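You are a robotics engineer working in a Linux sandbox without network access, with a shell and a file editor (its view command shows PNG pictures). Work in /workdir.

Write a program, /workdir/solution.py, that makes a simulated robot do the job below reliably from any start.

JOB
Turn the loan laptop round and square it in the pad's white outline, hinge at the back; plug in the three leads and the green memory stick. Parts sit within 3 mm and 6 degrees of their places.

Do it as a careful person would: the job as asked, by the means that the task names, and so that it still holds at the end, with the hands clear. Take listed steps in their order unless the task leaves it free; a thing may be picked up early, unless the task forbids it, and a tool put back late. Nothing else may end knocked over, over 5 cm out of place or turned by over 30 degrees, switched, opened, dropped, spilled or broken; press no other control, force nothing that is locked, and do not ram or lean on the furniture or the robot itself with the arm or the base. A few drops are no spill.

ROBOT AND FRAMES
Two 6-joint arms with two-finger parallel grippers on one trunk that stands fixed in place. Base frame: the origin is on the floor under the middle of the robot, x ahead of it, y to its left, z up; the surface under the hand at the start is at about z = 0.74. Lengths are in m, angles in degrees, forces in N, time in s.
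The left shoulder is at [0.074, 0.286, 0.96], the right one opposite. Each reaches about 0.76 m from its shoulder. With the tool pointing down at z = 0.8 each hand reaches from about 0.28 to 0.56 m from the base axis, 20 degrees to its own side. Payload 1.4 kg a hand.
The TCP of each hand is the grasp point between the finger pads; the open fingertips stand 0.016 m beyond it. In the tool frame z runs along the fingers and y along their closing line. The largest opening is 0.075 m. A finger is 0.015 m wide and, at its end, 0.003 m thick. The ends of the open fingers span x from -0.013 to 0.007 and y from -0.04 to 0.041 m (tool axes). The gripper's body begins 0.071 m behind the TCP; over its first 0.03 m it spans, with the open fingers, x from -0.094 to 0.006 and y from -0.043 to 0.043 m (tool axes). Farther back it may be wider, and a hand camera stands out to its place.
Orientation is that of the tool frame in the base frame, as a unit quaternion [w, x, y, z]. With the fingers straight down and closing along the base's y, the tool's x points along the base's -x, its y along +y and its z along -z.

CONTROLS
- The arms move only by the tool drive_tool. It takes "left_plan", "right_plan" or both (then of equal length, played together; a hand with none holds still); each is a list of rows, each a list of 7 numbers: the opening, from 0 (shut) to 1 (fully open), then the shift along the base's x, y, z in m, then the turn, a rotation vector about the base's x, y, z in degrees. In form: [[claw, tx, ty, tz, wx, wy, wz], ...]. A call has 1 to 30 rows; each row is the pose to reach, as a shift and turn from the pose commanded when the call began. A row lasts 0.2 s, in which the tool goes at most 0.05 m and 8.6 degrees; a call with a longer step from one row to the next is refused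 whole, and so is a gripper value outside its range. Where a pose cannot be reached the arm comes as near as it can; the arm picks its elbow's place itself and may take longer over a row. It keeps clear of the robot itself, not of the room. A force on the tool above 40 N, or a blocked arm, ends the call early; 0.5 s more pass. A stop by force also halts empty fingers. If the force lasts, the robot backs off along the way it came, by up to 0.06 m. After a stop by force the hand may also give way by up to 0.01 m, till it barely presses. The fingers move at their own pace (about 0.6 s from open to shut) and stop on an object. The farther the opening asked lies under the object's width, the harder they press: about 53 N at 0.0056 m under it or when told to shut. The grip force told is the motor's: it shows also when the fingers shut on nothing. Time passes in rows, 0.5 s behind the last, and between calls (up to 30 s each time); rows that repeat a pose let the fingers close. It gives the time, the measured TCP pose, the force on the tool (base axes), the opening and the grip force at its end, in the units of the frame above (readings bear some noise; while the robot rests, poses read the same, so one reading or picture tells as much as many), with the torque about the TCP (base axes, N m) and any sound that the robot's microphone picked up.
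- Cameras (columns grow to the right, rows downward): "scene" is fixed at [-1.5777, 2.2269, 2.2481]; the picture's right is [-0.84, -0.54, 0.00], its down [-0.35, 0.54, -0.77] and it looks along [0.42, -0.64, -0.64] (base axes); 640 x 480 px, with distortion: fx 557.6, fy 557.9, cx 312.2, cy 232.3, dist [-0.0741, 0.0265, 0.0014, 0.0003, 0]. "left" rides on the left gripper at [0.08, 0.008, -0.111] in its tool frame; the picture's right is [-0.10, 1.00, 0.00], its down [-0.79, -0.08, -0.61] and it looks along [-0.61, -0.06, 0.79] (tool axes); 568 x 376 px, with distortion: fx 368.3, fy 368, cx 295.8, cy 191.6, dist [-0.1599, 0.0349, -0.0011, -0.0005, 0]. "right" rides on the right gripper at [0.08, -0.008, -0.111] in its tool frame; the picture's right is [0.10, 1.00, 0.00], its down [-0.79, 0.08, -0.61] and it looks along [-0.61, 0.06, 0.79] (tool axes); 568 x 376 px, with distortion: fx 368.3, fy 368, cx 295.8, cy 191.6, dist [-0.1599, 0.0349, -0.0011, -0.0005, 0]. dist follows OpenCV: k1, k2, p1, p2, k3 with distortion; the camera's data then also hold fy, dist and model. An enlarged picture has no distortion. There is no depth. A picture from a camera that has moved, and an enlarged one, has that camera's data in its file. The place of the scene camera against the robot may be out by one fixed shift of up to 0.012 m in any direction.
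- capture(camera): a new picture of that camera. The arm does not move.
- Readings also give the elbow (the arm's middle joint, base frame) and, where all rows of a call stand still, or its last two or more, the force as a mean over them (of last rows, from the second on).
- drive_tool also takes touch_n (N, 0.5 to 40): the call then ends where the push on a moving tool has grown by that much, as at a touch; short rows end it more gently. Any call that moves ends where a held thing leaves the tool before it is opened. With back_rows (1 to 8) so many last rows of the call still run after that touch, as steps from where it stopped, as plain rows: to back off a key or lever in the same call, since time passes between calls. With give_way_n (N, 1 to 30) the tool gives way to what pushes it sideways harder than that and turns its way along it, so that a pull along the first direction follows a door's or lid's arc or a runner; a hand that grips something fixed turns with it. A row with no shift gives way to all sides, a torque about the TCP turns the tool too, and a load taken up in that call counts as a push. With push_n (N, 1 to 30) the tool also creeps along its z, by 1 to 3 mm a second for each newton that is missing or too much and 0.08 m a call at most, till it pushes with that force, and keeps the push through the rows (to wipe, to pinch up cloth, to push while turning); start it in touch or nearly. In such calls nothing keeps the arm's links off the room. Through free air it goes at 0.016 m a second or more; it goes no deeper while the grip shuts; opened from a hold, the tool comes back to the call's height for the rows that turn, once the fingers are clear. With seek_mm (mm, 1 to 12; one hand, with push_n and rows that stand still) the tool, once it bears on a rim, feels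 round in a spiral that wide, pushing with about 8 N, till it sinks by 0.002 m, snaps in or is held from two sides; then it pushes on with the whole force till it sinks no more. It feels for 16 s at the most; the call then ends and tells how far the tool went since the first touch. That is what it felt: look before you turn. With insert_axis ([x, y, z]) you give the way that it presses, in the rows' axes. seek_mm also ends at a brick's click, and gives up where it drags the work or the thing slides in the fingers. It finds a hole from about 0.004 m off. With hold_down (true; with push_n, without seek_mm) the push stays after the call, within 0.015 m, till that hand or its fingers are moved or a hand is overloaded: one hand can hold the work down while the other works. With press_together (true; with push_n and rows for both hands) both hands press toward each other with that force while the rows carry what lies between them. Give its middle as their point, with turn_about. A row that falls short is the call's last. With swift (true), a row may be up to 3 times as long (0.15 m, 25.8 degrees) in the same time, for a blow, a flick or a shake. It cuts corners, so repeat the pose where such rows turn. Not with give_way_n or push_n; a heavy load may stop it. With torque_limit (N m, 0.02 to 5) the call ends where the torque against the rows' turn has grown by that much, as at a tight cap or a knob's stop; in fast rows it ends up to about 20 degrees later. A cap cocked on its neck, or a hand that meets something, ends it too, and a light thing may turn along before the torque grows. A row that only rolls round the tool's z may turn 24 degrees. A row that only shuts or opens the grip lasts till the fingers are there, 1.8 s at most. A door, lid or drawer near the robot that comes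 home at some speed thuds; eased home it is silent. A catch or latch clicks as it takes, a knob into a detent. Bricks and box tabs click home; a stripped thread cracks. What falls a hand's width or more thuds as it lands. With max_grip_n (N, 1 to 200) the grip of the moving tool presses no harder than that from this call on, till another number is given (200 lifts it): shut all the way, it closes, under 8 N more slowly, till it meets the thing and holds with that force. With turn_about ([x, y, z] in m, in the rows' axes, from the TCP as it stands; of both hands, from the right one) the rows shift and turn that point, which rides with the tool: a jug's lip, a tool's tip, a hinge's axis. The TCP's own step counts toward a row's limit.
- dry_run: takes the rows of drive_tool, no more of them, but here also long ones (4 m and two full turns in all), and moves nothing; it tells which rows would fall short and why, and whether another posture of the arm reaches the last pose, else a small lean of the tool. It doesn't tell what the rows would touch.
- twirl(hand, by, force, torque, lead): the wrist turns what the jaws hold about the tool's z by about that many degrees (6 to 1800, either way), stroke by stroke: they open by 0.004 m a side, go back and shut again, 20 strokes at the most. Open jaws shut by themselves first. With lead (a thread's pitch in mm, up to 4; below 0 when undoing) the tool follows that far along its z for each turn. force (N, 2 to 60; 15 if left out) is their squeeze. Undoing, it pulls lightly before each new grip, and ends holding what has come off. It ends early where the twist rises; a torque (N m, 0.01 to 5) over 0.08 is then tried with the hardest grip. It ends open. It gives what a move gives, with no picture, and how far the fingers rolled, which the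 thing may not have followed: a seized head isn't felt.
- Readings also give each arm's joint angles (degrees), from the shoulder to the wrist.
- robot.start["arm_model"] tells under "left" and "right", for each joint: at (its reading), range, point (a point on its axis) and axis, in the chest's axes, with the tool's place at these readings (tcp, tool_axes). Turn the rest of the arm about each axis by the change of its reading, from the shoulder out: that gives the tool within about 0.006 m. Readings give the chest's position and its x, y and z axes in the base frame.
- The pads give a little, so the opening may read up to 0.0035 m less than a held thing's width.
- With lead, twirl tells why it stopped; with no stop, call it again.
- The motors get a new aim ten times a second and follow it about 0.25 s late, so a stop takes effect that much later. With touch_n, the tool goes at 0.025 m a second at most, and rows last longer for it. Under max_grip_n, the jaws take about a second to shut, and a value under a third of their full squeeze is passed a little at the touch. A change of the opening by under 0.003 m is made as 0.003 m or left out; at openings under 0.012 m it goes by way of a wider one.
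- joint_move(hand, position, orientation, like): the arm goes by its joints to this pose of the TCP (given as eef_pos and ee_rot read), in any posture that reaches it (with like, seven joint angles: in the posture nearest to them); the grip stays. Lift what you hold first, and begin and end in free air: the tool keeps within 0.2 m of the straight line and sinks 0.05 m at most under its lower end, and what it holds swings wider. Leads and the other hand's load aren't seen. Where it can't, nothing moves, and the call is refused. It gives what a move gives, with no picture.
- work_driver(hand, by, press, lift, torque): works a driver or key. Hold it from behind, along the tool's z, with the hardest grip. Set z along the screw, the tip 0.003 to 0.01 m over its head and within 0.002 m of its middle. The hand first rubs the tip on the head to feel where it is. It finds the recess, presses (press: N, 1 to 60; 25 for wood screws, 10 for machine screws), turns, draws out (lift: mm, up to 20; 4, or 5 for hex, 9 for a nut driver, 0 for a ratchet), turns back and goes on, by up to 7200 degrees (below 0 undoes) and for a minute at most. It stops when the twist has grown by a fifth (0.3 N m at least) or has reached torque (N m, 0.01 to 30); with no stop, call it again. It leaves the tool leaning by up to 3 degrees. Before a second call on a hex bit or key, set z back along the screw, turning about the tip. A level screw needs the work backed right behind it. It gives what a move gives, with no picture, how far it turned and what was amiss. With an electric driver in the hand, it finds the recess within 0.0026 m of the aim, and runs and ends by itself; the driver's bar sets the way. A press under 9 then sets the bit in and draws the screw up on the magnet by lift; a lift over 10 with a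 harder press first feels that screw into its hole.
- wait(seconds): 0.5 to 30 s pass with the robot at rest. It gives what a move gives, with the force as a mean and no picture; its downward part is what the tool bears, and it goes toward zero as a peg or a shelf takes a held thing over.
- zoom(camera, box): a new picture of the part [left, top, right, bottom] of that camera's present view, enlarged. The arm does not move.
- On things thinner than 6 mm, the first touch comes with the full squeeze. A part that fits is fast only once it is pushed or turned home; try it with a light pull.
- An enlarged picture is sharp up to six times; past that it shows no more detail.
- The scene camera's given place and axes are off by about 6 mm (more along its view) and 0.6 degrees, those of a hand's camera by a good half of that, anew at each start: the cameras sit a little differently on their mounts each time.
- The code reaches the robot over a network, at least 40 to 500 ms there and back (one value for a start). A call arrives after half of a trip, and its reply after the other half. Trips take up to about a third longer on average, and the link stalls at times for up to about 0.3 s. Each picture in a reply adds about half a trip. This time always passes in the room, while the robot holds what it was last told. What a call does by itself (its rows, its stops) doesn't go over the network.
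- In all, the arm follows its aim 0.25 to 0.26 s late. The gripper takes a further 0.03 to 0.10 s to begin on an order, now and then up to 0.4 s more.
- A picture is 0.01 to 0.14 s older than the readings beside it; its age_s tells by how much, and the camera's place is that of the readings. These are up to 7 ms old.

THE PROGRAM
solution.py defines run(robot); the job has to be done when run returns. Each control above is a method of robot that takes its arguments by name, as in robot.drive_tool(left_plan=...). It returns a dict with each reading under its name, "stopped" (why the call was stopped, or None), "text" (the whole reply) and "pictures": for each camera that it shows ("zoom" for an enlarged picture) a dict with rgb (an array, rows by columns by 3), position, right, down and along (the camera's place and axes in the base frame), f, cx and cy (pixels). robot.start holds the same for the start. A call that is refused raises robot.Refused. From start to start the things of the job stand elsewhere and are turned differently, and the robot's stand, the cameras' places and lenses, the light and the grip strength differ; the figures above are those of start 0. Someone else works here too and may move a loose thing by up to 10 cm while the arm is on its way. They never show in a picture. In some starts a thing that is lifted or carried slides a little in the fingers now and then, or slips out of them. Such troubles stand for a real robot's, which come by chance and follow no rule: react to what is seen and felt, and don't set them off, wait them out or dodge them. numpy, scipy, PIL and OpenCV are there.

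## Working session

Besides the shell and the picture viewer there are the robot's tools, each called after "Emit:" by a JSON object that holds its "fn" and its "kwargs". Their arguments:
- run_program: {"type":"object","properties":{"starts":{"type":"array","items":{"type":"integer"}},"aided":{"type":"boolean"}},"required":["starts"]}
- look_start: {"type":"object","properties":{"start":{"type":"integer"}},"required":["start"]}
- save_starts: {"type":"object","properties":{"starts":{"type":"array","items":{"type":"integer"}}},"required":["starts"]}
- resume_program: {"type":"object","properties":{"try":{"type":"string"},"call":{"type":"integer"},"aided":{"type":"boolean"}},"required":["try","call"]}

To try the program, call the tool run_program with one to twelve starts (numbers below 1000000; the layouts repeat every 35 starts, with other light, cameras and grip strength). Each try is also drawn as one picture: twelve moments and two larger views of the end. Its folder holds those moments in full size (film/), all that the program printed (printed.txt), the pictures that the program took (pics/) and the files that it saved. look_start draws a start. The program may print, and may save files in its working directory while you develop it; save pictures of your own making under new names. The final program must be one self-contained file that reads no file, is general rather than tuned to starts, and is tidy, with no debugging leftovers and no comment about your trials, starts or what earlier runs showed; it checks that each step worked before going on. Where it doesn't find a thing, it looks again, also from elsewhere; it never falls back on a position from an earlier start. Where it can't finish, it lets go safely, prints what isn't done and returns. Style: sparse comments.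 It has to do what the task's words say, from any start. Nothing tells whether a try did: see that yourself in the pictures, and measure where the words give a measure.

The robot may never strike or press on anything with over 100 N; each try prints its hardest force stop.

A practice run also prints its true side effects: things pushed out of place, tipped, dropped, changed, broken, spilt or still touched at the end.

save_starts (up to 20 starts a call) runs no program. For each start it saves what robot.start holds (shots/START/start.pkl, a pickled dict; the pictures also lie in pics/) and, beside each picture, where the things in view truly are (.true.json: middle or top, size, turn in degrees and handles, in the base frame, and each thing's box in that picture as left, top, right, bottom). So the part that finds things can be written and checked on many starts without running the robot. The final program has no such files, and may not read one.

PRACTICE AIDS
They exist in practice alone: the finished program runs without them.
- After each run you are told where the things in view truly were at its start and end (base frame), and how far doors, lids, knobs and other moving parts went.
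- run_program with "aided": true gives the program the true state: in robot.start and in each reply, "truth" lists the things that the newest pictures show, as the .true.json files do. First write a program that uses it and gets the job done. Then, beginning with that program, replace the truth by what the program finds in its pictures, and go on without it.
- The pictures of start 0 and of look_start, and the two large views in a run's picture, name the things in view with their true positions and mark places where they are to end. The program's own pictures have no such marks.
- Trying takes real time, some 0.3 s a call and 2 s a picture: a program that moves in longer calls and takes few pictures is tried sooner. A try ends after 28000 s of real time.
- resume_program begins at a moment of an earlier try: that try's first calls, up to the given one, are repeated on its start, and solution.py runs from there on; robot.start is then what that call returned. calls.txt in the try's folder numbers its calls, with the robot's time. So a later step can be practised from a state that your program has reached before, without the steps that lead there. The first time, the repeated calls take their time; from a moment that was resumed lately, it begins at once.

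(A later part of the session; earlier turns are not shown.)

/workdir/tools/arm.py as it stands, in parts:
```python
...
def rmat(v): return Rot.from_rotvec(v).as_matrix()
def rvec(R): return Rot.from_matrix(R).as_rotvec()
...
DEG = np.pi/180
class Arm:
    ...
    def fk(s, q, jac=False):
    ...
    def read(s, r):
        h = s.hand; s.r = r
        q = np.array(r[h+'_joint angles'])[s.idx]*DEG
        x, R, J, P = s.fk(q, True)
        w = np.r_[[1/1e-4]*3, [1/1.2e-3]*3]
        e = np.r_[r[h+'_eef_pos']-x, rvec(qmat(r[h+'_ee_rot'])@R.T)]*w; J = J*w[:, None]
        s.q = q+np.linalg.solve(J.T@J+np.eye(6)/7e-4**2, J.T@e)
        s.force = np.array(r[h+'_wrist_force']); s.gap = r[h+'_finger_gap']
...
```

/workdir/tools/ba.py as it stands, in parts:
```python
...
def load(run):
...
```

View /workdir/view/m.png

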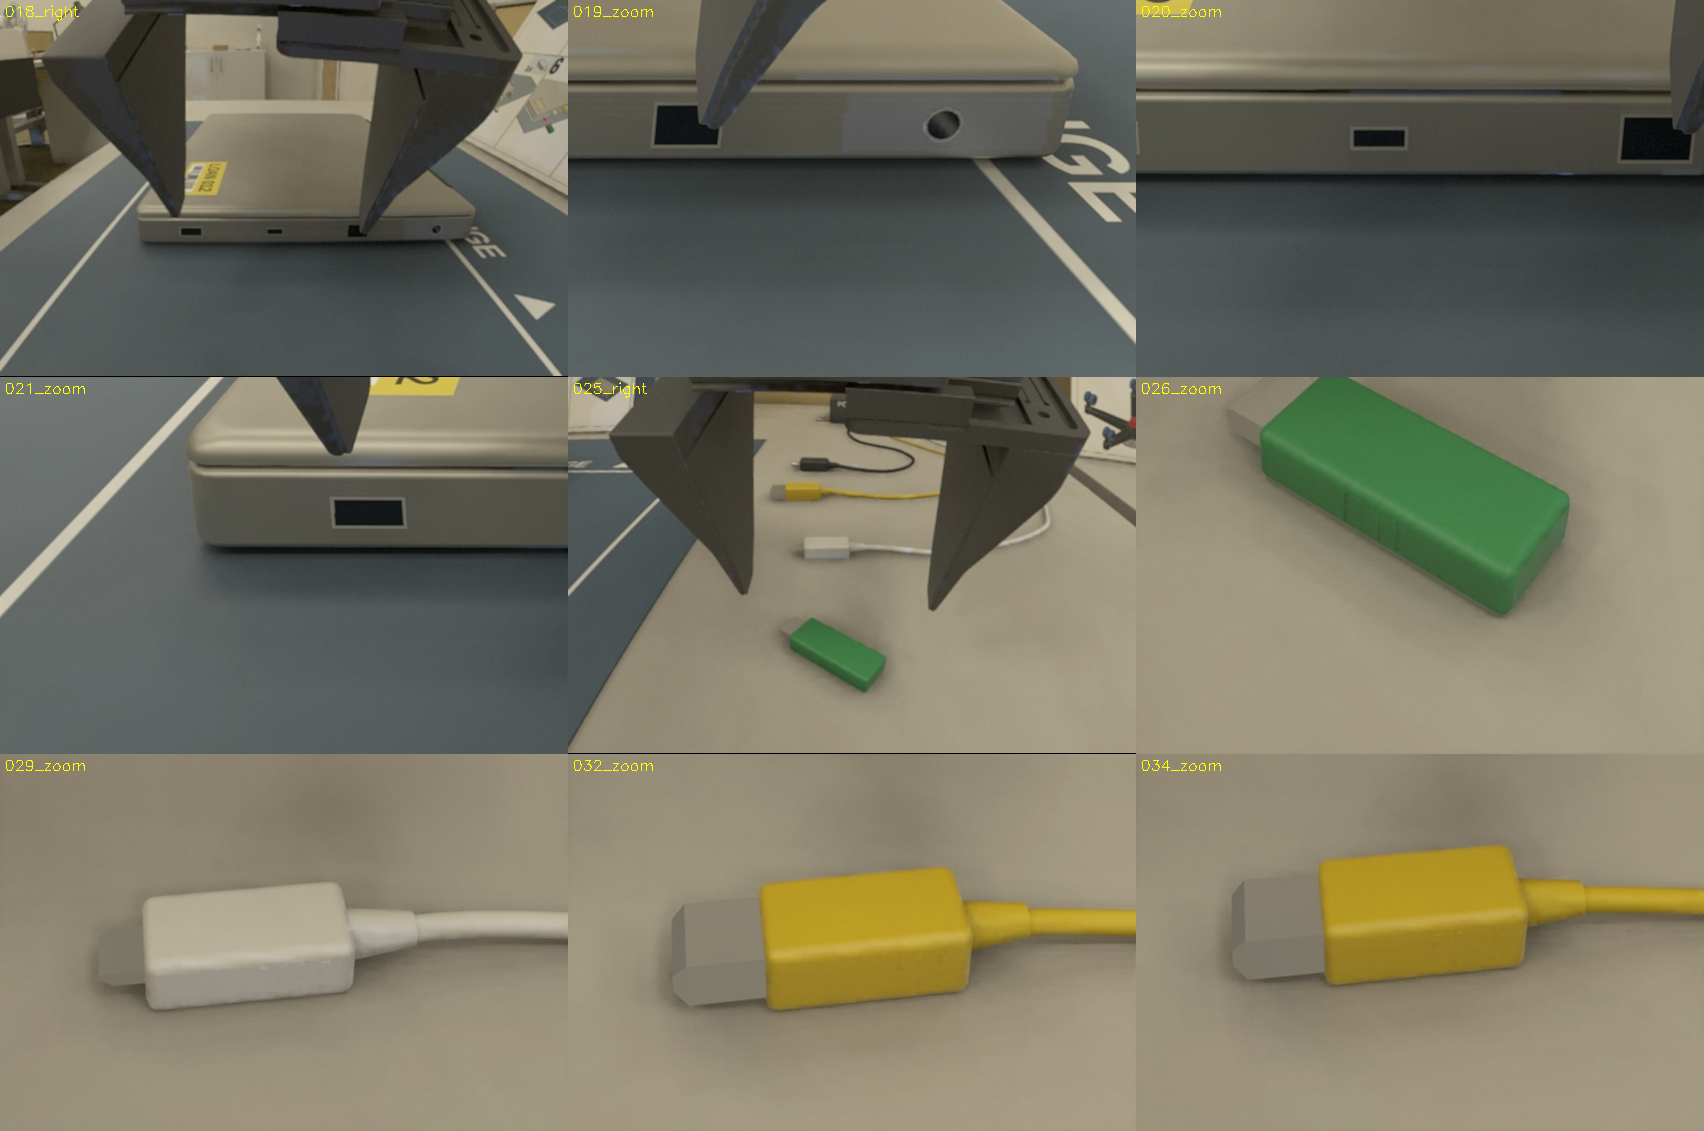

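```bash
cd /workdir; cat > /tmp/a.py <<'E'
import pickle,numpy as np
np.set_printoptions(precision=4,suppress=True,linewidth=200)
for s in (0,12):
    S=pickle.load(open(f'shots/{s}/start.pkl','rb'))
    print(S.keys())
    for h in('left','right'):
        m=S['arm_model'][h]
        for k,v in m.items(): print(h,k,v)
    print(S['chest position'],S['pictures']['left'].keys())
B=pickle.load(open('view/ba.pkl','rb')); print(type(B), B.keys() if hasattr(B,'keys') else len(B))
k=list(B)[0]; print(type(B[k]), len(B[k])); print(B[k])
E
./py /tmp/a.py | cut -c1-400 | head -90; cat tools/base.py
```

```text
dict_keys(['stopped', 'text', 'clock', 'left_eef_pos', 'left_ee_rot', 'left_wrist_force', 'left_torque', 'left_finger_gap', 'left_gripper_force', 'left_joint angles', 'left_elbow', 'right_eef_pos', 'right_ee_rot', 'right_wrist_force', 'right_torque', 'right_finger_gap', 'right_gripper_force', 'right_joint angles', 'right_elbow', 'chest position', 'chest axes', 'pictures', 'arm_model'])
left at [45.38, 18.99, 0.0, 88.83, 71.72, 90.35, 44.76]
left range [[-148.0, 173.0], [-88.0, 118.0], [0.0, 0.0], [2.0, 175.0], [-88.0, 88.0], [2.0, 178.0], [-118.0, 118.0]]
left point [[0.06, 0.3, -0.0409], [0.074, 0.2857, 0.0], [0.074, 0.2857, 0.0], [0.1344, 0.2246, 0.2496], [0.3111, 0.0455, 0.2318], [0.3393, 0.017, 0.1581], [0.3119, 0.0451, 0.1225]]
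left axis [[0.0, 0.0, -1.0], [0.7118, 0.7024, 0.0], [0.0, 0.0, 0.0], [0.7118, 0.7024, 0.0], [0.7118, 0.7024, 0.0], [0.7024, -0.7118, 0.0079], [-0.0099, 0.0013, 1.0]]
left slides [False, False, False, False, False, False, False]
left tcp [0.2692, 0.0454, -0.009]
left tool_axes [[-0.9999, 0.0108, -0.0099], [0.0109, 0.9999, -0.0012], [0.0099, -0.0013, -1.0]]
right at [19.33, 17.9, 0.0, 90.81, 71.27, 89.43, 18.8]
right range [[-148.0, 173.0], [-88.0, 118.0], [0.0, 0.0], [2.0, 175.0], [-88.0, 88.0], [2.0, 178.0], [-118.0, 118.0]]
right point [[0.06, -0.3, -0.0409], [0.0789, -0.2934, 0.0], [0.0789, -0.2934, 0.0], [0.1554, -0.2665, 0.2512], [0.3926, -0.1833, 0.2295], [0.4299, -0.1703, 0.1555], [0.3925, -0.183, 0.1202]]
right axis [[0.0, 0.0, 1.0], [-0.3309, 0.9437, 0.0], [0.0, 0.0, 0.0], [-0.3309, 0.9437, 0.0], [-0.3309, 0.9437, 0.0], [-0.9437, -0.3309, -0.0004], [-0.0029, 0.0096, -1.0]]
right slides [False, False, False, False, False, False, False]
right tcp [0.3481, -0.1822, -0.0107]
right tool_axes [[-1.0, -0.0092, 0.0028], [-0.0092, 0.9999, 0.0096], [-0.0029, 0.0096, -1.0]]
[0.0001, -0.0, 0.96] dict_keys(['position', 'right', 'down', 'along', 'f', 'cx', 'cy', 'fy', 'dist', 'model', 'age_s', 'rgb'])
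dict_keys(['stopped', 'text', 'clock', 'left_eef_pos', 'left_ee_rot', 'left_wrist_force', 'left_torque', 'left_finger_gap', 'left_gripper_force', 'left_joint angles', 'left_elbow', 'right_eef_pos', 'right_ee_rot', 'right_wrist_force', 'right_torque', 'right_finger_gap', 'right_gripper_force', 'right_joint angles', 'right_elbow', 'chest position', 'chest axes', 'pictures', 'arm_model'])
left at [48.09, 24.23, 0.0, 75.48, 79.74, 90.27, 47.35]
left range [[-148.0, 173.0], [-88.0, 118.0], [0.0, 0.0], [2.0, 175.0], [-88.0, 88.0], [2.0, 178.0], [-118.0, 118.0]]
left point [[0.06, 0.3, -0.0409], [0.0733, 0.2851, 0.0], [0.0733, 0.2851, 0.0], [0.1457, 0.2045, 0.2407], [0.3138, 0.0172, 0.2586], [0.3407, -0.0127, 0.185], [0.3146, 0.0166, 0.1493]]
left axis [[0.0, 0.0, -1.0], [0.7441, 0.668, 0.0], [0.0, 0.0, 0.0], [0.7441, 0.668, 0.0], [0.7441, 0.668, 0.0], [0.668, -0.7441, 0.0096], [-0.01, 0.0039, 0.9999]]
left slides [False, False, False, False, False, False, False]
left tcp [0.272, 0.0166, 0.0178]
left tool_axes [[-0.9999, 0.0127, -0.01], [0.0128, 0.9999, -0.0038], [0.01, -0.0039, -0.9999]]
right at [6.74, 1.1, 0.0, 102.32, 76.78, 89.39, 6.5]
right range [[-148.0, 173.0], [-88.0, 118.0], [0.0, 0.0], [2.0, 175.0], [-88.0, 88.0], [2.0, 178.0], [-118.0, 118.0]]
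right point [[0.06, -0.3, -0.0409], [0.0799, -0.2976, 0.0], [0.0799, -0.2976, 0.0], [0.0849, -0.297, 0.264], [0.3354, -0.2674, 0.2654], [0.3744, -0.2629, 0.1913], [0.335, -0.2671, 0.1561]]
right axis [[0.0, 0.0, 1.0], [-0.1173, 0.9931, 0.0], [0.0, 0.0, 0.0], [-0.1173, 0.9931, 0.0], [-0.1173, 0.9931, 0.0], [-0.9931, -0.1173, 0.0035], [-0.0047, 0.0102, -0.9999]]
right slides [False, False, False, False, False, False, False]
right tcp [0.2904, -0.266, 0.0254]
right tool_axes [[-1.0, -0.0041, 0.0047], [-0.004, 0.9999, 0.0103], [-0.0047, 0.0102, -0.9999]]
[-0.0, 0.0001, 0.9601] dict_keys(['position', 'right', 'down', 'along', 'f', 'cx', 'cy', 'fy', 'dist', 'model', 'age_s', 'rgb'])
<class 'dict'> dict_keys([18, 32, 1, 7, 27, 22])
<class 'dict'> 3
{'lap': array([ 0.0452,  0.1358, -0.0876]), 'L': array([ 0.415 ,  0.28  , -0.0873]), 'views': [{'hand': 'left', 'p': array([-0.1808,  0.0613,  0.3686]), 'R': array([[ 0.0654,  0.7766,  0.6265],
       [ 0.9965, -0.0176, -0.0822],
       [-0.0528,  0.6297, -0.775 ]]), 'p0': array([0.1919, 0.2045, 1.109 ]), 'R0': array([[ 0.0899,  0.7822,  0.6165],
       [ 0.9959, -0.0661, -0.0615],
       [-0.0074,  0.6195, -0.785 ]]), 'read': {'stopped': None, 'text': "clock: 6.5\nleft_eef_pos: [0.274, 0.1969, 0.9996]\nleft_ee_rot: [0.004, -0.003, 1.0, -0.005]\nleft_wrist_force: [1.2, 0.1, 1.3]\nleft_mean force: [1.57, -0.75, 0.74]\nleft_torque: [-0.04, 0.01, -0.01]\nleft_finger_gap: 0.0\nleft_gripper_force: 40.2\nleft_joint angles: [21.5, 0.7, 0.0, 99.3, 79.3, 89.6, 21.9]\nleft_elbow: [0.0
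       [ 0.,  1.,  0.],
       [ 0.,  0., -1.]])]}, {'hand': 'left', 'p': array([-0.1876,  0.2143,  0.349 ]), 'R': array([[ 0.0593,  0.7614,  0.6455],
       [ 0.9978, -0.0264, -0.0605],
       [-0.029 ,  0.6477, -0.7613]]), 'p0': array([0.1866, 0.3563, 1.0925]), 'R0': array([[ 0.0853,  0.7836,  0.6154],
       [ 0.9963, -0.0708, -0.0479],
       [ 0.006 ,  0.6172, -0.7868]]), 'read': {'stopped': None, 'text': "clock: 9.0\nleft_eef_pos: [0.2683, 0.3504, 0.9828]\nleft_ee_rot: [0.004, -0.007, 1.0, 0.003]\nleft_wrist_force: [0.8, 0.1, 1.0]\nleft_mean force: [0.44, 0.18, 0.94]\nleft_torque: [0.01, 0.02, 0.03]\nleft_finger_gap: 0.0\nleft_gripper_force: 39.9\nleft_joint angles: [-11.3, -3.6, 0.0, 107.4, 75.8, 90.2, -10.5]\nleft_elbow: [0.
       [ 0.,  1.,  0.],
       [ 0.,  0., -1.]])]}, {'hand': 'left', 'p': array([-0.185 , -0.0343,  0.3398]), 'R': array([[ 0.0803,  0.7913,  0.6061],
       [ 0.9957, -0.0353, -0.086 ],
       [-0.0467,  0.6104, -0.7907]]), 'p0': array([0.1876, 0.111 , 1.0803]), 'R0': array([[ 0.1061,  0.7888,  0.6055],
       [ 0.9943, -0.08  , -0.0699],
       [-0.0067,  0.6095, -0.7928]]), 'read': {'stopped': None, 'text': "clock: 12.1\nleft_eef_pos: [0.2681, 0.1025, 0.9696]\nleft_ee_rot: [-0.003, 0.005, 1.0, -0.004]\nleft_wrist_force: [-3.1, 2.6, -1.2]\nleft_mean force: [-1.82, 1.36, -1.02]\nleft_torque: [-0.02, 0.01, -0.07]\nleft_finger_gap: 0.0\nleft_gripper_force: 40.0\nleft_joint angles: [37.9, 10.6, 0.0, 95.4, 74.0, 89.5, 37.3]\nleft_elbow
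       [ 0.,  1.,  0.],
       [ 0.,  0., -1.]])]}, {'hand': 'left', 'p': array([-0.1424, -0.0401,  0.2504]), 'R': array([[ 0.063 ,  0.7777,  0.6255],
       [ 0.9966, -0.0157, -0.0809],
       [-0.0531,  0.6285, -0.776 ]]), 'p0': array([0.2313, 0.1059, 0.9953]), 'R0': array([[ 0.0895,  0.7835,  0.6149],
       [ 0.9959, -0.0637, -0.0638],
       [-0.0108,  0.6181, -0.786 ]]), 'read': {'stopped': None, 'text': "clock: 14.4\nleft_eef_pos: [0.3131, 0.098, 0.8857]\nleft_ee_rot: [0.003, -0.003, 1.0, -0.006]\nleft_wrist_force: [0.2, 0.8, 2.0]\nleft_mean force: [0.19, -0.52, 0.61]\nleft_torque: [-0.02, 0.05, 0.05]\nleft_finger_gap: 0.0\nleft_gripper_force: 39.8\nleft_joint angles: [34.0, 21.6, 0.0, 100.5, 57.3, 89.6, 34.4]\nleft_elbow: [0
       [ 0.,  1.,  0.],
       [ 0.,  0., -1.]])]}, {'hand': 'left', 'p': array([-0.1441,  0.2157,  0.2452]), 'R': array([[ 0.0599,  0.7782,  0.6252],
       [ 0.9976, -0.0254, -0.0639],
       [-0.0338,  0.6275, -0.7779]]), 'p0': array([0.2285, 0.3575, 0.9888]), 'R0': array([[ 0.0854,  0.7986,  0.5958],
       [ 0.9963, -0.0686, -0.0508],
       [ 0.0003,  0.598 , -0.8015]]), 'read': {'stopped': None, 'text': "clock: 17.4\nleft_eef_pos: [0.3077, 0.3513, 0.877]\nleft_ee_rot: [-0.01, -0.007, 1.0, 0.001]\nleft_wrist_force: [0.3, 0.1, -0.4]\nleft_mean force: [0.19, 0.38, -0.72]\nleft_torque: [0.03, 0.0, 0.06]\nleft_finger_gap: 0.0\nleft_gripper_force: 40.3\nleft_joint angles: [-9.9, 11.0, 0.0, 116.8, 53.3, 90.2, -9.2]\nleft_elbow: [0.1
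       [ 0.,  1.,  0.],
       [ 0.,  0., -1.]])]}, {'hand': 'left', 'p': array([0.0249, 0.3468, 0.3535]), 'R': array([[ 0.9976, -0.0491, -0.0487],
       [-0.0634, -0.9309, -0.3597],
       [-0.0277,  0.3619, -0.9318]]), 'p0': array([0.3993, 0.4868, 1.0986]), 'R0': array([[ 0.9944, -0.06  , -0.0874],
       [-0.085 , -0.9437, -0.3196],
       [-0.0633,  0.3252, -0.9435]]), 'read': {'stopped': None, 'text': "clock: 21.5\nleft_eef_pos: [0.388, 0.4455, 0.9683]\nleft_ee_rot: [-0.127, 0.697, 0.698, 0.105]\nleft_wrist_force: [-0.1, -0.8, -0.3]\nleft_mean force: [0.01, -0.41, -1.11]\nleft_torque: [-0.07, -0.03, 0.05]\nleft_finger_gap: 0.0\nleft_gripper_force: 40.2\nleft_joint angles: [-8.5, 14.4, 0.0, 96.3, 68.4, 109.0, -98.5]\nleft_el
       [ 0.9397,  0.    ,  0.342 ],
       [ 0.342 ,  0.    , -0.9397]])]}, {'hand': 'left', 'p': array([0.0235, 0.1871, 0.3675]), 'R': array([[ 0.9975, -0.0636, -0.0317],
       [-0.0699, -0.9586, -0.2762],
       [-0.0128,  0.2777, -0.9606]]), 'p0': array([0.3976, 0.328 , 1.1138]), 'R0': array([[ 0.9947, -0.0855, -0.058 ],
       [-0.0966, -0.9683, -0.2302],
       [-0.0364,  0.2346, -0.9714]]), 'read': {'stopped': None, 'text': "clock: 24.1\nleft_eef_pos: [0.3902, 0.2994, 0.9793]\nleft_ee_rot: [-0.148, 0.696, 0.687, 0.149]\nleft_wrist_force: [-3.2, 1.2, -1.2]\nleft_mean force: [-2.64, 0.61, -0.77]\nleft_torque: [-0.07, -0.02, 0.0]\nleft_finger_gap: 0.0\nleft_gripper_force: 40.1\nleft_joint angles: [18.3, 18.8, 0.0, 90.3, 78.6, 113.0, -70.9]\nleft_elb
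       [ 0.9063,  0.    ,  0.4226],
       [ 0.4226,  0.    , -0.9063]])]}, {'hand': 'left', 'p': array([-0.0691,  0.3819,  0.2518]), 'R': array([[ 0.893 ,  0.3211,  0.3154],
       [ 0.4484, -0.6959, -0.5609],
       [ 0.0394,  0.6423, -0.7654]]), 'p0': array([0.3056, 0.5217, 0.9964]), 'R0': array([[ 0.9062,  0.3253,  0.2703],
       [ 0.4225, -0.7255, -0.5433],
       [ 0.0194,  0.6065, -0.7949]]), 'read': {'stopped': None, 'text': "clock: 26.9\nleft_eef_pos: [0.3421, 0.4497, 0.8859]\nleft_ee_rot: [0.002, 0.496, 0.868, 0.01]\nleft_wrist_force: [-0.2, -0.3, 0.4]\nleft_mean force: [-0.03, 0.39, 0.89]\nleft_torque: [0.02, 0.0, 0.03]\nleft_finger_gap: 0.0\nleft_gripper_force: 40.0\nleft_joint angles: [-19.9, 14.2, 0.0, 110.5, 54.3, 90.5, -79.4]\nleft_elbow: 
       [ 0.866,  0.5  ,  0.   ],
       [ 0.   ,  0.   , -1.   ]])]}, {'hand': 'left', 'p': array([-0.0804,  0.0689,  0.3035]), 'R': array([[ 0.092 ,  0.6558,  0.7493],
       [ 0.9949, -0.0301, -0.0959],
       [-0.0404,  0.7543, -0.6553]]), 'p0': array([0.2919, 0.2095, 1.0438]), 'R0': array([[ 0.1066,  0.6633,  0.7408],
       [ 0.9943, -0.0767, -0.0744],
       [ 0.0075,  0.7444, -0.6676]]), 'read': {'stopped': None, 'text': "clock: 30.2\nleft_eef_pos: [0.3915, 0.2, 0.9497]\nleft_ee_rot: [0.09, 0.007, 0.996, -0.007]\nleft_wrist_force: [-2.2, 1.2, -1.6]\nleft_mean force: [-2.62, 0.48, -0.56]\nleft_torque: [-0.02, -0.04, -0.01]\nleft_finger_gap: 0.0\nleft_gripper_force: 40.0\nleft_joint angles: [15.9, 16.3, 0.0, 91.8, 61.7, 92.1, 15.0]\nleft_elbow: 
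       [ 0.    ,  1.    ,  0.    ],
       [-0.1736,  0.    , -0.9848]])]}, {'hand': 'left', 'p': array([-0.0369,  0.0601,  0.3556]), 'R': array([[-0.9688,  0.234 ,  0.0814],
       [ 0.2362,  0.9715,  0.0182],
import numpy as np, cv2, pickle
from scipy.spatial.transform import Rotation as Rot

DOWN = np.diag([-1.0, 1.0, -1.0])
def rz(a): return Rot.from_euler('z', a, degrees=True).as_matrix()
def ry(a): return Rot.from_euler('y', a, degrees=True).as_matrix()
def rx(a): return Rot.from_euler('x', a, degrees=True).as_matrix()
def qmat(q): return Rot.from_quat([q[1], q[2], q[3], q[0]]).as_matrix()
def rvec(R): return Rot.from_matrix(R).as_rotvec(degrees=True)
def rmat(v): return Rot.from_rotvec(v, degrees=True).as_matrix()

class Bot:
    def __init__(s, robot):
        s.r = robot; s.last = robot.start; s.log = []
        s.cmd = {h: [np.array(s.last[h+'_eef_pos']), qmat(s.last[h+'_ee_rot'])] for h in ('left', 'right')}
        s.claw = {h: s.last[h+'_finger_gap']/0.075 for h in ('left','right')}
        s.claw = {h: min(1,max(0,v)) for h,v in s.claw.items()}
    def pose(s, h): return np.array(s.last[h+'_eef_pos']), qmat(s.last[h+'_ee_rot'])
    def rows(s, h, p, R, claw, n):
        p0, R0 = s.cmd[h]; d = p-p0; w = rvec(R@R0.T)
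        return [[claw, *map(float, d*k/n), *map(float, w*k/n)] for k in range(1, n+1)]
    def go(s, h, p=None, R=None, claw=None, step=0.04, astep=8, hold=0, **kw):
        p0, R0 = s.cmd[h]
        p = p0 if p is None else np.array(p, float); R = R0 if R is None else R
        claw = s.claw[h] if claw is None else claw
        n = max(1, int(np.ceil(max(np.linalg.norm(p-p0)/step, np.linalg.norm(rvec(R@R0.T))/astep))))
        if n+hold > 30:
            s.go(h, (p+p0)/2, rmat(rvec(R@R0.T)/2)@R0, claw, step, astep, 0, **kw)
            if s.last['stopped']: return s.last
            return s.go(h, p, R, claw, step, astep, hold, **kw)
        rows = s.rows(h, p, R, claw, n); rows += [rows[-1]]*hold
        s.last = s.r.drive_tool(**{h+'_plan': rows}, **kw)
        s.cmd[h] = [p, R]; s.claw[h] = claw
        if s.last['stopped']:
            print('STOP', s.last['stopped']); s.cmd[h] = list(s.pose(h))
        s.rec('go', h)
        return s.last
    def rec(s, what, h, res=None):
        res = res or s.last
        s.log.append(dict(what=what, hand=h, cmd={k:[v[0].copy(), v[1].copy()] for k, v in s.cmd.items()}, res=res))
    def cap(s, c):
        r = s.r.capture(camera=c); s.rec('cap', c, r); return r['pictures'][c]
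    def zoom(s, c, box):
        r = s.r.zoom(camera=c, box=box); s.rec('zoom', c, r); return r['pictures']['zoom']
    def save(s): pickle.dump(s.log, open('log.pkl', 'wb'))
```

```bash
cd /workdir; cat > /tmp/a.py <<'E'
import pickle,numpy as np
from arm import *
from scipy.optimize import least_squares
np.set_printoptions(precision=1,suppress=True,linewidth=200)
B=pickle.load(open('view/ba.pkl','rb')); lay=pickle.load(open('view/lay.pkl','rb'))
class R_: pass
def setup(s,h):
    r=R_(); r.start=pickle.load(open(f'shots/{s}/start.pkl','rb')); return Arm(r,h,[])
def feats(a,q):
    x,R,J,P=a.fk(q,True); com=x+R@[0.03,0,-0.11]; g=np.array([0,0,-1.])
    m=[(0.5*(P[1]+P[2]),1.0,1),(0.5*(P[2]+P[3]),0.8,2),(P[3]+0.5*(P[4]-P[3]),0.4,3),(com,0.9,5)]
    return np.array([sum(9.81*w*np.cross(p-P[j],g)@J[3:,j] for p,w,k in m if k>=j) for j in range(6)])
org={18:(.37,.145),32:(.47,.195),1:(.37,.195),7:(.47,.245),27:(.47,.145),22:(.37,.145)}
for mode in (0,1,2,3):
  tot=[]
  for s in B:
    for h in('left','right'):
        a=setup(s,h); V=[v for v in B[s]['views'] if v['hand']==h]; D=[]; qp=a.q.copy()
        for v in V:
            a.read(v['read']); x,R=a.fk(a.q); D.append((a.q.copy(),R.T@(v['p0']-x),R.T@v['R0'],v['p']+[*org[s],0.741],v['R'],feats(a,a.q),np.sign(a.q-qp))); qp=a.q.copy()
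        sig=np.r_[[0.04]*6,[0.003]*3,[0.005]*3,[0.003 if mode>=1 else 1e-6]*6,[0.008 if mode>=2 else 1e-6]*6,[0.005 if mode>=3 else 1e-6]*6,[0.002]*3]
        def res(u,raw=False):
            x=u*sig; o=[]
            for q,t,Rm,p,Rc,tau,sg in D:
                X,R=a.fk(q+x[:6]+x[12:18]*tau*[1,1,1,5,5,5]+x[18:24]*np.tanh(tau/0.05)*[0,0,0,1,1,1]+x[24:30]*sg)
                o.append(np.r_[(X+R@(t+x[6:9])+x[30:33]-p)*1000,rvec(R@rmat(x[9:12])@Rm@Rc.T)/DEG])
            o=np.array(o)
            return o if raw else np.r_[(o/[1,1,1,.2,.2,.2]).ravel(),u]
        r=least_squares(res,np.zeros(len(sig)),loss='soft_l1',max_nfev=15); o=res(r.x,True); x=r.x*sig
        tot.append(np.sqrt((o**2).mean(0)))
        if mode==3: print(s,h[0],len(D),'dq',x[:6]/DEG,'mount',x[6:9]*1000,x[9:12]/DEG,'flex',x[12:18]/DEG*10,'bl',x[21:24]/DEG,'dir',x[24:30]/DEG,'b',x[30:]*1000)
  print(mode,np.round(np.mean(tot,0),2).tolist())
E
./py /tmp/a.py
```

```text
0 [0.72, 0.88, 0.75, 0.14, 0.15, 0.13]
1 [0.7, 0.89, 0.69, 0.12, 0.13, 0.13]
2 [0.7, 0.88, 0.68, 0.12, 0.12, 0.12]
18 l 11 dq [-0.6  0.2 -0.4 -1.5 -2.2  0.8] mount [ 0.3  2.4 -2.4] [ 0.1  0.1 -0. ] flex [0.  0.  0.4 0.2 0.5 0. ] bl [0.1 0.1 0.1] dir [ 0.   0.1 -0.   0.   0.  -0.1] b [-6.9  2.1 -0.7]
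18 r 9 dq [ 0.3  0.   0.5 -1.4  1.   1.4] mount [-0.3  0.2 -0.3] [-0. -0.  0.] flex [ 0.   0.1  0.   0.3  0.9 -0. ] bl [-0.  -0.  -0.1] dir [-0.  -0.  -0.  -0.1 -0.1 -0.1] b [-2.1 -0.8 -1.1]
32 l 10 dq [ 0.2 -0.6  0.1  0.5 -0.1  1.4] mount [-0.1  2.  -1.6] [ 0.2 -0.  -0.1] flex [0.  0.6 0.9 0.5 0.8 0.1] bl [-0.1  0.   0.2] dir [-0.   0.   0.1  0.2 -0.1 -0.1] b [1.8 2.2 1. ]
32 r 5 dq [-0.2 -0.2  0.1  1.   1.5  5. ] mount [ 3.1 -1.  -2.3] [ 0. -0.  0.] flex [-0.   0.3  0.2  0.1 -0.5  0. ] bl [0.1 0.1 0. ] dir [-0.1 -0.   0.1 -0.1 -0.1 -0.1] b [ 2.3  0.1 -0.2]
1 l 11 dq [-0.1 -0.5  0.3 -0.3 -0.4  1.3] mount [ 0.5  4.2 -3.2] [-0.1 -0.  -0.1] flex [0.  0.8 0.1 0.4 0.7 0.1] bl [0.1 0.1 0.2] dir [ 0.  -0.  -0.1 -0.  -0.  -0. ] b [ 0.5  1.5 -1.8]
1 r 9 dq [ 0.1  0.3  0.5 -1.3  0.4  0.2] mount [3.1 2.6 3.6] [-0.1  0.2 -0. ] flex [ 0.  -0.2 -0.3  0.3  0.3 -0.1] bl [-0.   0.1 -0.3] dir [-0.1 -0.  -0.  -0.1 -0.  -0.1] b [-1.6  0.4 -0.9]
7 l 11 dq [-0.2 -0.8  0.5  0.4 -0.9  1.3] mount [-0.3  0.7  0.5] [-0.4 -0.  -0. ] flex [-0.   0.9  0.4  0.8  0.7 -0. ] bl [ 0.1  0.2 -0.1] dir [ 0.1 -0.1 -0.  -0.1 -0.  -0. ] b [ 4.7  1.4 -1.1]
7 r 4 dq [ 1.8 -0.8  0.7 -2.1  4.1  3.4] mount [-0.2  4.6  1.1] [-0.   0.1 -0. ] flex [ 0.   0.   0.3  0.3 -0.   0. ] bl [ 0.1 -0.1  0.1] dir [-0.   0.  -0.  -0.  -0.3 -0.1] b [-3.  -0.5 -0.7]
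27 l 10 dq [-0.3 -0.4  0.7 -0.3 -1.8 -2. ] mount [-1.3 -0.3 -2.5] [-0.1 -0.2  0. ] flex [ 0.   0.4 -0.7  0.3 -0.1  0. ] bl [-0.1  0.3  0.1] dir [ 0.   0.1 -0.   0.  -0.1 -0. ] b [ 0.8  0.6 -1.8]
27 r 9 dq [-0.1  0.  -0.1  0.6  0.6  0.5] mount [-2.3 -5.6 -2.6] [-0.1 -0.   0.1] flex [ 0.   0.3 -0.1  0.6  0.7 -0.1] bl [ 0.  -0.1 -0.2] dir [-0.1 -0.   0.  -0.  -0.1 -0.1] b [1.4 0.1 0.3]
22 l 11 dq [-0.1 -0.3  0.1  0.6  0.  -0.6] mount [ 2.1 -0.2  0.5] [-0.3 -0.   0. ] flex [-0.  -0.1  0.3  0.9  1.2  0. ] bl [-0.2 -0.1  0.1] dir [-0.1 -0.  -0.  -0.1 -0.  -0.1] b [ 2.4 -1.  -1.3]
22 r 9 dq [ 0.4  1.  -1.   3.2  2.   3.1] mount [ 0.9 -0.6  3.7] [-0.2  0.   0. ] flex [-0.  -0.5 -0.1  1.2  0.4 -0. ] bl [ 0.  -0.1 -0.1] dir [-0.1 -0.1 -0.  -0.1 -0.  -0.1] b [ 6.6 -2.  -2.7]
3 [0.67, 0.76, 0.63, 0.09, 0.1, 0.09]
```

```bash
mkdir -p /workdir/src; cd /workdir; cat > src/a_arm.py <<'E'
"""Square the loan laptop in the pad's outline, then plug in its three leads and the memory stick.

Places are in the pad's frame (origin in the middle of the outline, x to the back) unless named otherwise.
"""
import cv2
import numpy as np
from scipy.ndimage import gaussian_filter1d, map_coordinates
from scipy.spatial.transform import Rotation

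DEG = np.pi / 180
EX, EY, EZ = np.eye(3)
DOWN = np.diag([-1.0, 1.0, -1.0])
norm = np.linalg.norm

OPENING = 0.075
FINGERTIP = 0.016
STIFFNESS = np.array([80.0, 80.0, 80.0, 10.0, 10.0, 10.0])
LAG_UP = np.array([0.4, 1.1, 0.7, 0.75, 0.7, 0.6]) * DEG
LAG_DOWN = np.array([0.4, 1.55, 0.7, 0.75, 0.7, 0.6]) * DEG


class Trouble(Exception):
    """A step did not work."""


def rmat(v):
    return Rotation.from_rotvec(v).as_matrix()


def rvec(R):
    return Rotation.from_matrix(R).as_rotvec()


def skew(a):
    return np.array([[0, -a[2], a[1]], [a[2], 0, -a[0]], [-a[1], a[0], 0]])


def about(axis, angle):
    K = skew(axis)
    return np.eye(3) + np.sin(angle) * K + (1 - np.cos(angle)) * K @ K


def rz(angle):
    return about(EZ, angle)


def wrap(angle):
    return (angle + np.pi) % (2 * np.pi) - np.pi


def unit(v):
    return v / (norm(v, axis=-1, keepdims=True) + 1e-12)


class Arm:
    """One soft arm, commanded joint by joint: q is where it reads, aim is what it was last told."""

    def __init__(self, robot, hand):
        self.robot, self.hand = robot, hand
        self.side = 1 if hand == 'left' else -1
        model, chest = robot.start['arm_model'][hand], np.array(robot.start['chest position'])
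        self.used = [i for i, a in enumerate(model['axis']) if norm(a) > 0.5]
        self.zero = np.array(model['at'])[self.used] * DEG
        self.limits = np.array(model['range'])[self.used] * DEG
        self.points = np.array(model['point'])[self.used] + chest
        self.axes = unit(np.array(model['axis'])[self.used])
        self.tcp = np.array(model['tcp']) + chest
        self.tool = rmat(rvec(np.array(model['tool_axes']).T))
        _, R, _, P = self.chain(np.array([0, 0, 90, 90, 90, 0]) * DEG)
        self.shoulder, self.upper, self.fore = P[1], P[2] - P[1], P[3] - P[2]
        self.drop = P[3, 2] - P[4, 2]
        self.wrist = (np.array([P[3, 0], P[3, 1], P[4, 2]]) - _tcp_of(self)) @ R
        self.read(robot.start)
        self.aim, self.claw = self.q.copy(), min(1.0, self.gap / OPENING)

    def chain(self, q):
        """Base-frame TCP, tool axes, Jacobian and joint places."""
        R, t, axes, points = np.eye(3), np.zeros(3), [], []
        for axis, point, angle in zip(self.axes, self.points, q - self.zero):
            axes.append(R @ axis)
            points.append(R @ point + t)
            turn = about(axis, angle)
            t, R = t + R @ (point - turn @ point), R @ turn
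        tcp, axes, points = R @ self.tcp + t, np.array(axes), np.array(points)
        return tcp, R @ self.tool, np.vstack([np.cross(axes, tcp - points).T, axes.T]), points

    def solve(self, p, R):
        """Joint angles for base-frame poses, and their least distance from a limit (below 0: out of reach)."""
        w = p + R @ self.wrist - self.points[0]
        heading = np.arctan2(w[..., 1], w[..., 0])
        out = np.stack([np.cos(heading), np.sin(heading), 0 * heading], -1)
        across = np.cross(EZ, out)
        z = R[..., 2]
        pitch = np.arctan2((z * out).sum(-1), z[..., 2]) % (2 * np.pi)
        r = norm(w[..., :2], axis=-1) - (self.shoulder - self.points[0])[0] - self.drop * np.sin(pitch)
        h = w[..., 2] + (self.points[0] - self.shoulder)[2] - self.drop * np.cos(pitch)
        a, b = norm(self.upper), norm(self.fore)
        cos = (r * r + h * h - a * a - b * b) / (2 * a * b)
        bend = np.arccos(np.clip(cos, -1, 1))
        lift = np.arctan2(r, h) - np.arctan2(b * np.sin(bend), a + b * np.cos(bend))
        elbow = bend + np.arctan2(self.fore[2], self.fore[0])
        hinge = np.cos(pitch)[..., None] * out - np.sin(pitch)[..., None] * EZ
        roll = np.arctan2((R[..., 1] * hinge).sum(-1), (R[..., 0] * hinge).sum(-1))
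        lean = np.arcsin(np.clip((z * across).sum(-1), -1, 1))
        q = np.stack([-self.side * heading, lift, elbow, pitch - lift - elbow,
                      np.pi / 2 + self.side * lean, self.side * roll], -1)
        margin = np.minimum(q - self.limits[:, 0], self.limits[:, 1] - q).min(-1)
        return q, np.minimum(margin, np.where(cos < 1, bend - 15 * DEG, -cos))

    def read(self, reply):
        q = np.array(reply[self.hand + '_joint angles'])[self.used] * DEG
        tcp, R, J, _ = self.chain(q)
        told = Rotation.from_quat(np.roll(reply[self.hand + '_ee_rot'], -1)).as_matrix()
        weight = np.repeat([1 / 1e-4, 1 / 1.2e-3], 3)
        error = np.r_[reply[self.hand + '_eef_pos'] - tcp, rvec(told @ R.T)] * weight
        J = J * weight[:, None]
        self.q = q + np.linalg.solve(J.T @ J + np.eye(6) / 7e-4 ** 2, J.T @ error)
        self.gap = reply[self.hand + '_finger_gap']
        self.force = np.array(reply[self.hand + '_wrist_force'])

    def rows(self, aims):
        p0, R0 = self.chain(self.aim)[:2]
        poses = [self.chain(aim)[:2] for aim in aims]
        return [[self.claw, *map(float, p - p0), *map(float, rvec(R @ R0.T) / DEG)] for p, R in poses]

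    def ramp(self, goal, least=1, start=None, pace=1.0):
        start = self.aim if start is None else start
        p0, R0 = self.chain(start)[:2]
        p, R, J, _ = self.chain(goal)
        speed = np.maximum(np.abs(J @ (goal - start)), np.abs(self.chain(start)[2] @ (goal - start)))
        n = max(least, int(np.ceil(max(norm(speed[:3]) / 0.035, norm(speed[3:]) / (7 * DEG)) / pace)))
        return [start + (goal - start) * k / n for k in range(1, n + 1)]

    def load(self, force, q=None):
        """The lead that the aim needs for the fingertips to press with this force."""
        _, R, J, _ = self.chain(self.q if q is None else q)
        return J.T @ np.r_[force, np.cross(FINGERTIP * R[:, 2], force)] / STIFFNESS
E
python3 - <<'E'
import re
s=open('/workdir/src/a_arm.py').read()
s=s.replace("        _, R, _, P = self.chain(np.array([0, 0, 90, 90, 90, 0]) * DEG)","        tcp, R, _, P = self.chain(np.array([0, 0, 90, 90, 90, 0]) * DEG)").replace("_tcp_of(self)","tcp")
open('/workdir/src/a_arm.py','w').write(s)
E
cat > /tmp/a.py <<'E'
import pickle
exec(open('src/a_arm.py').read())
np.set_printoptions(precision=4,suppress=True,linewidth=200)
class R_: pass
rng=np.random.default_rng(0)
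for s in (0,12):
  for h in('left','right'):
    r=R_(); r.start=pickle.load(open(f'shots/{s}/start.pkl','rb')); a=Arm(r,h)
    print(a.shoulder,a.upper,a.fore,a.drop,a.wrist)
    E=[]
    for _ in range(200):
        q=np.array([rng.uniform(-40,60),rng.uniform(0,70),rng.uniform(40,110),rng.uniform(0,80),rng.uniform(50,130),rng.uniform(-110,110)])*DEG
        p,R,_,_=a.chain(q); E.append((a.solve(p,R)[0]-q)/DEG)
    print(np.median(np.abs(E),0),np.abs(E).max(0))
E
./py /tmp/a.py
```

```text
[0.0801 0.2999 0.96  ] [0.     0.0001 0.264 ] [ 0.245 -0.     0.06 ] 0.07401951239115001 [-0.044  -0.0001 -0.1664]
[0.0034 0.0118 0.0218 0.013  0.0017 0.0025] [0.0126 0.0355 0.0763 0.0403 0.0123 0.0139]
[ 0.0801 -0.3     0.96  ] [-0.      0.0001  0.264 ] [ 0.245  -0.      0.0601] 0.07401378374471124 [-0.0441  0.0001 -0.1663]
[0.0031 0.0114 0.0155 0.0091 0.0035 0.0038] [0.0109 0.0502 0.0818 0.0468 0.0135 0.0121]
[0.08   0.3    0.9601] [0.    0.    0.264] [ 0.245  -0.      0.0601] 0.07398268376870765 [-0.044   0.     -0.1664]
[0.0065 0.0044 0.0072 0.0043 0.0071 0.0065] [0.015  0.0397 0.0723 0.0368 0.0275 0.0216]
[ 0.08   -0.2999  0.9601] [-0.     0.     0.264] [ 0.245  -0.      0.0599] 0.07396251041897561 [-0.044   0.0001 -0.1663]
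[0.0036 0.0075 0.011  0.0039 0.0022 0.0082] [0.0105 0.0305 0.0518 0.0206 0.0169 0.0183]
```

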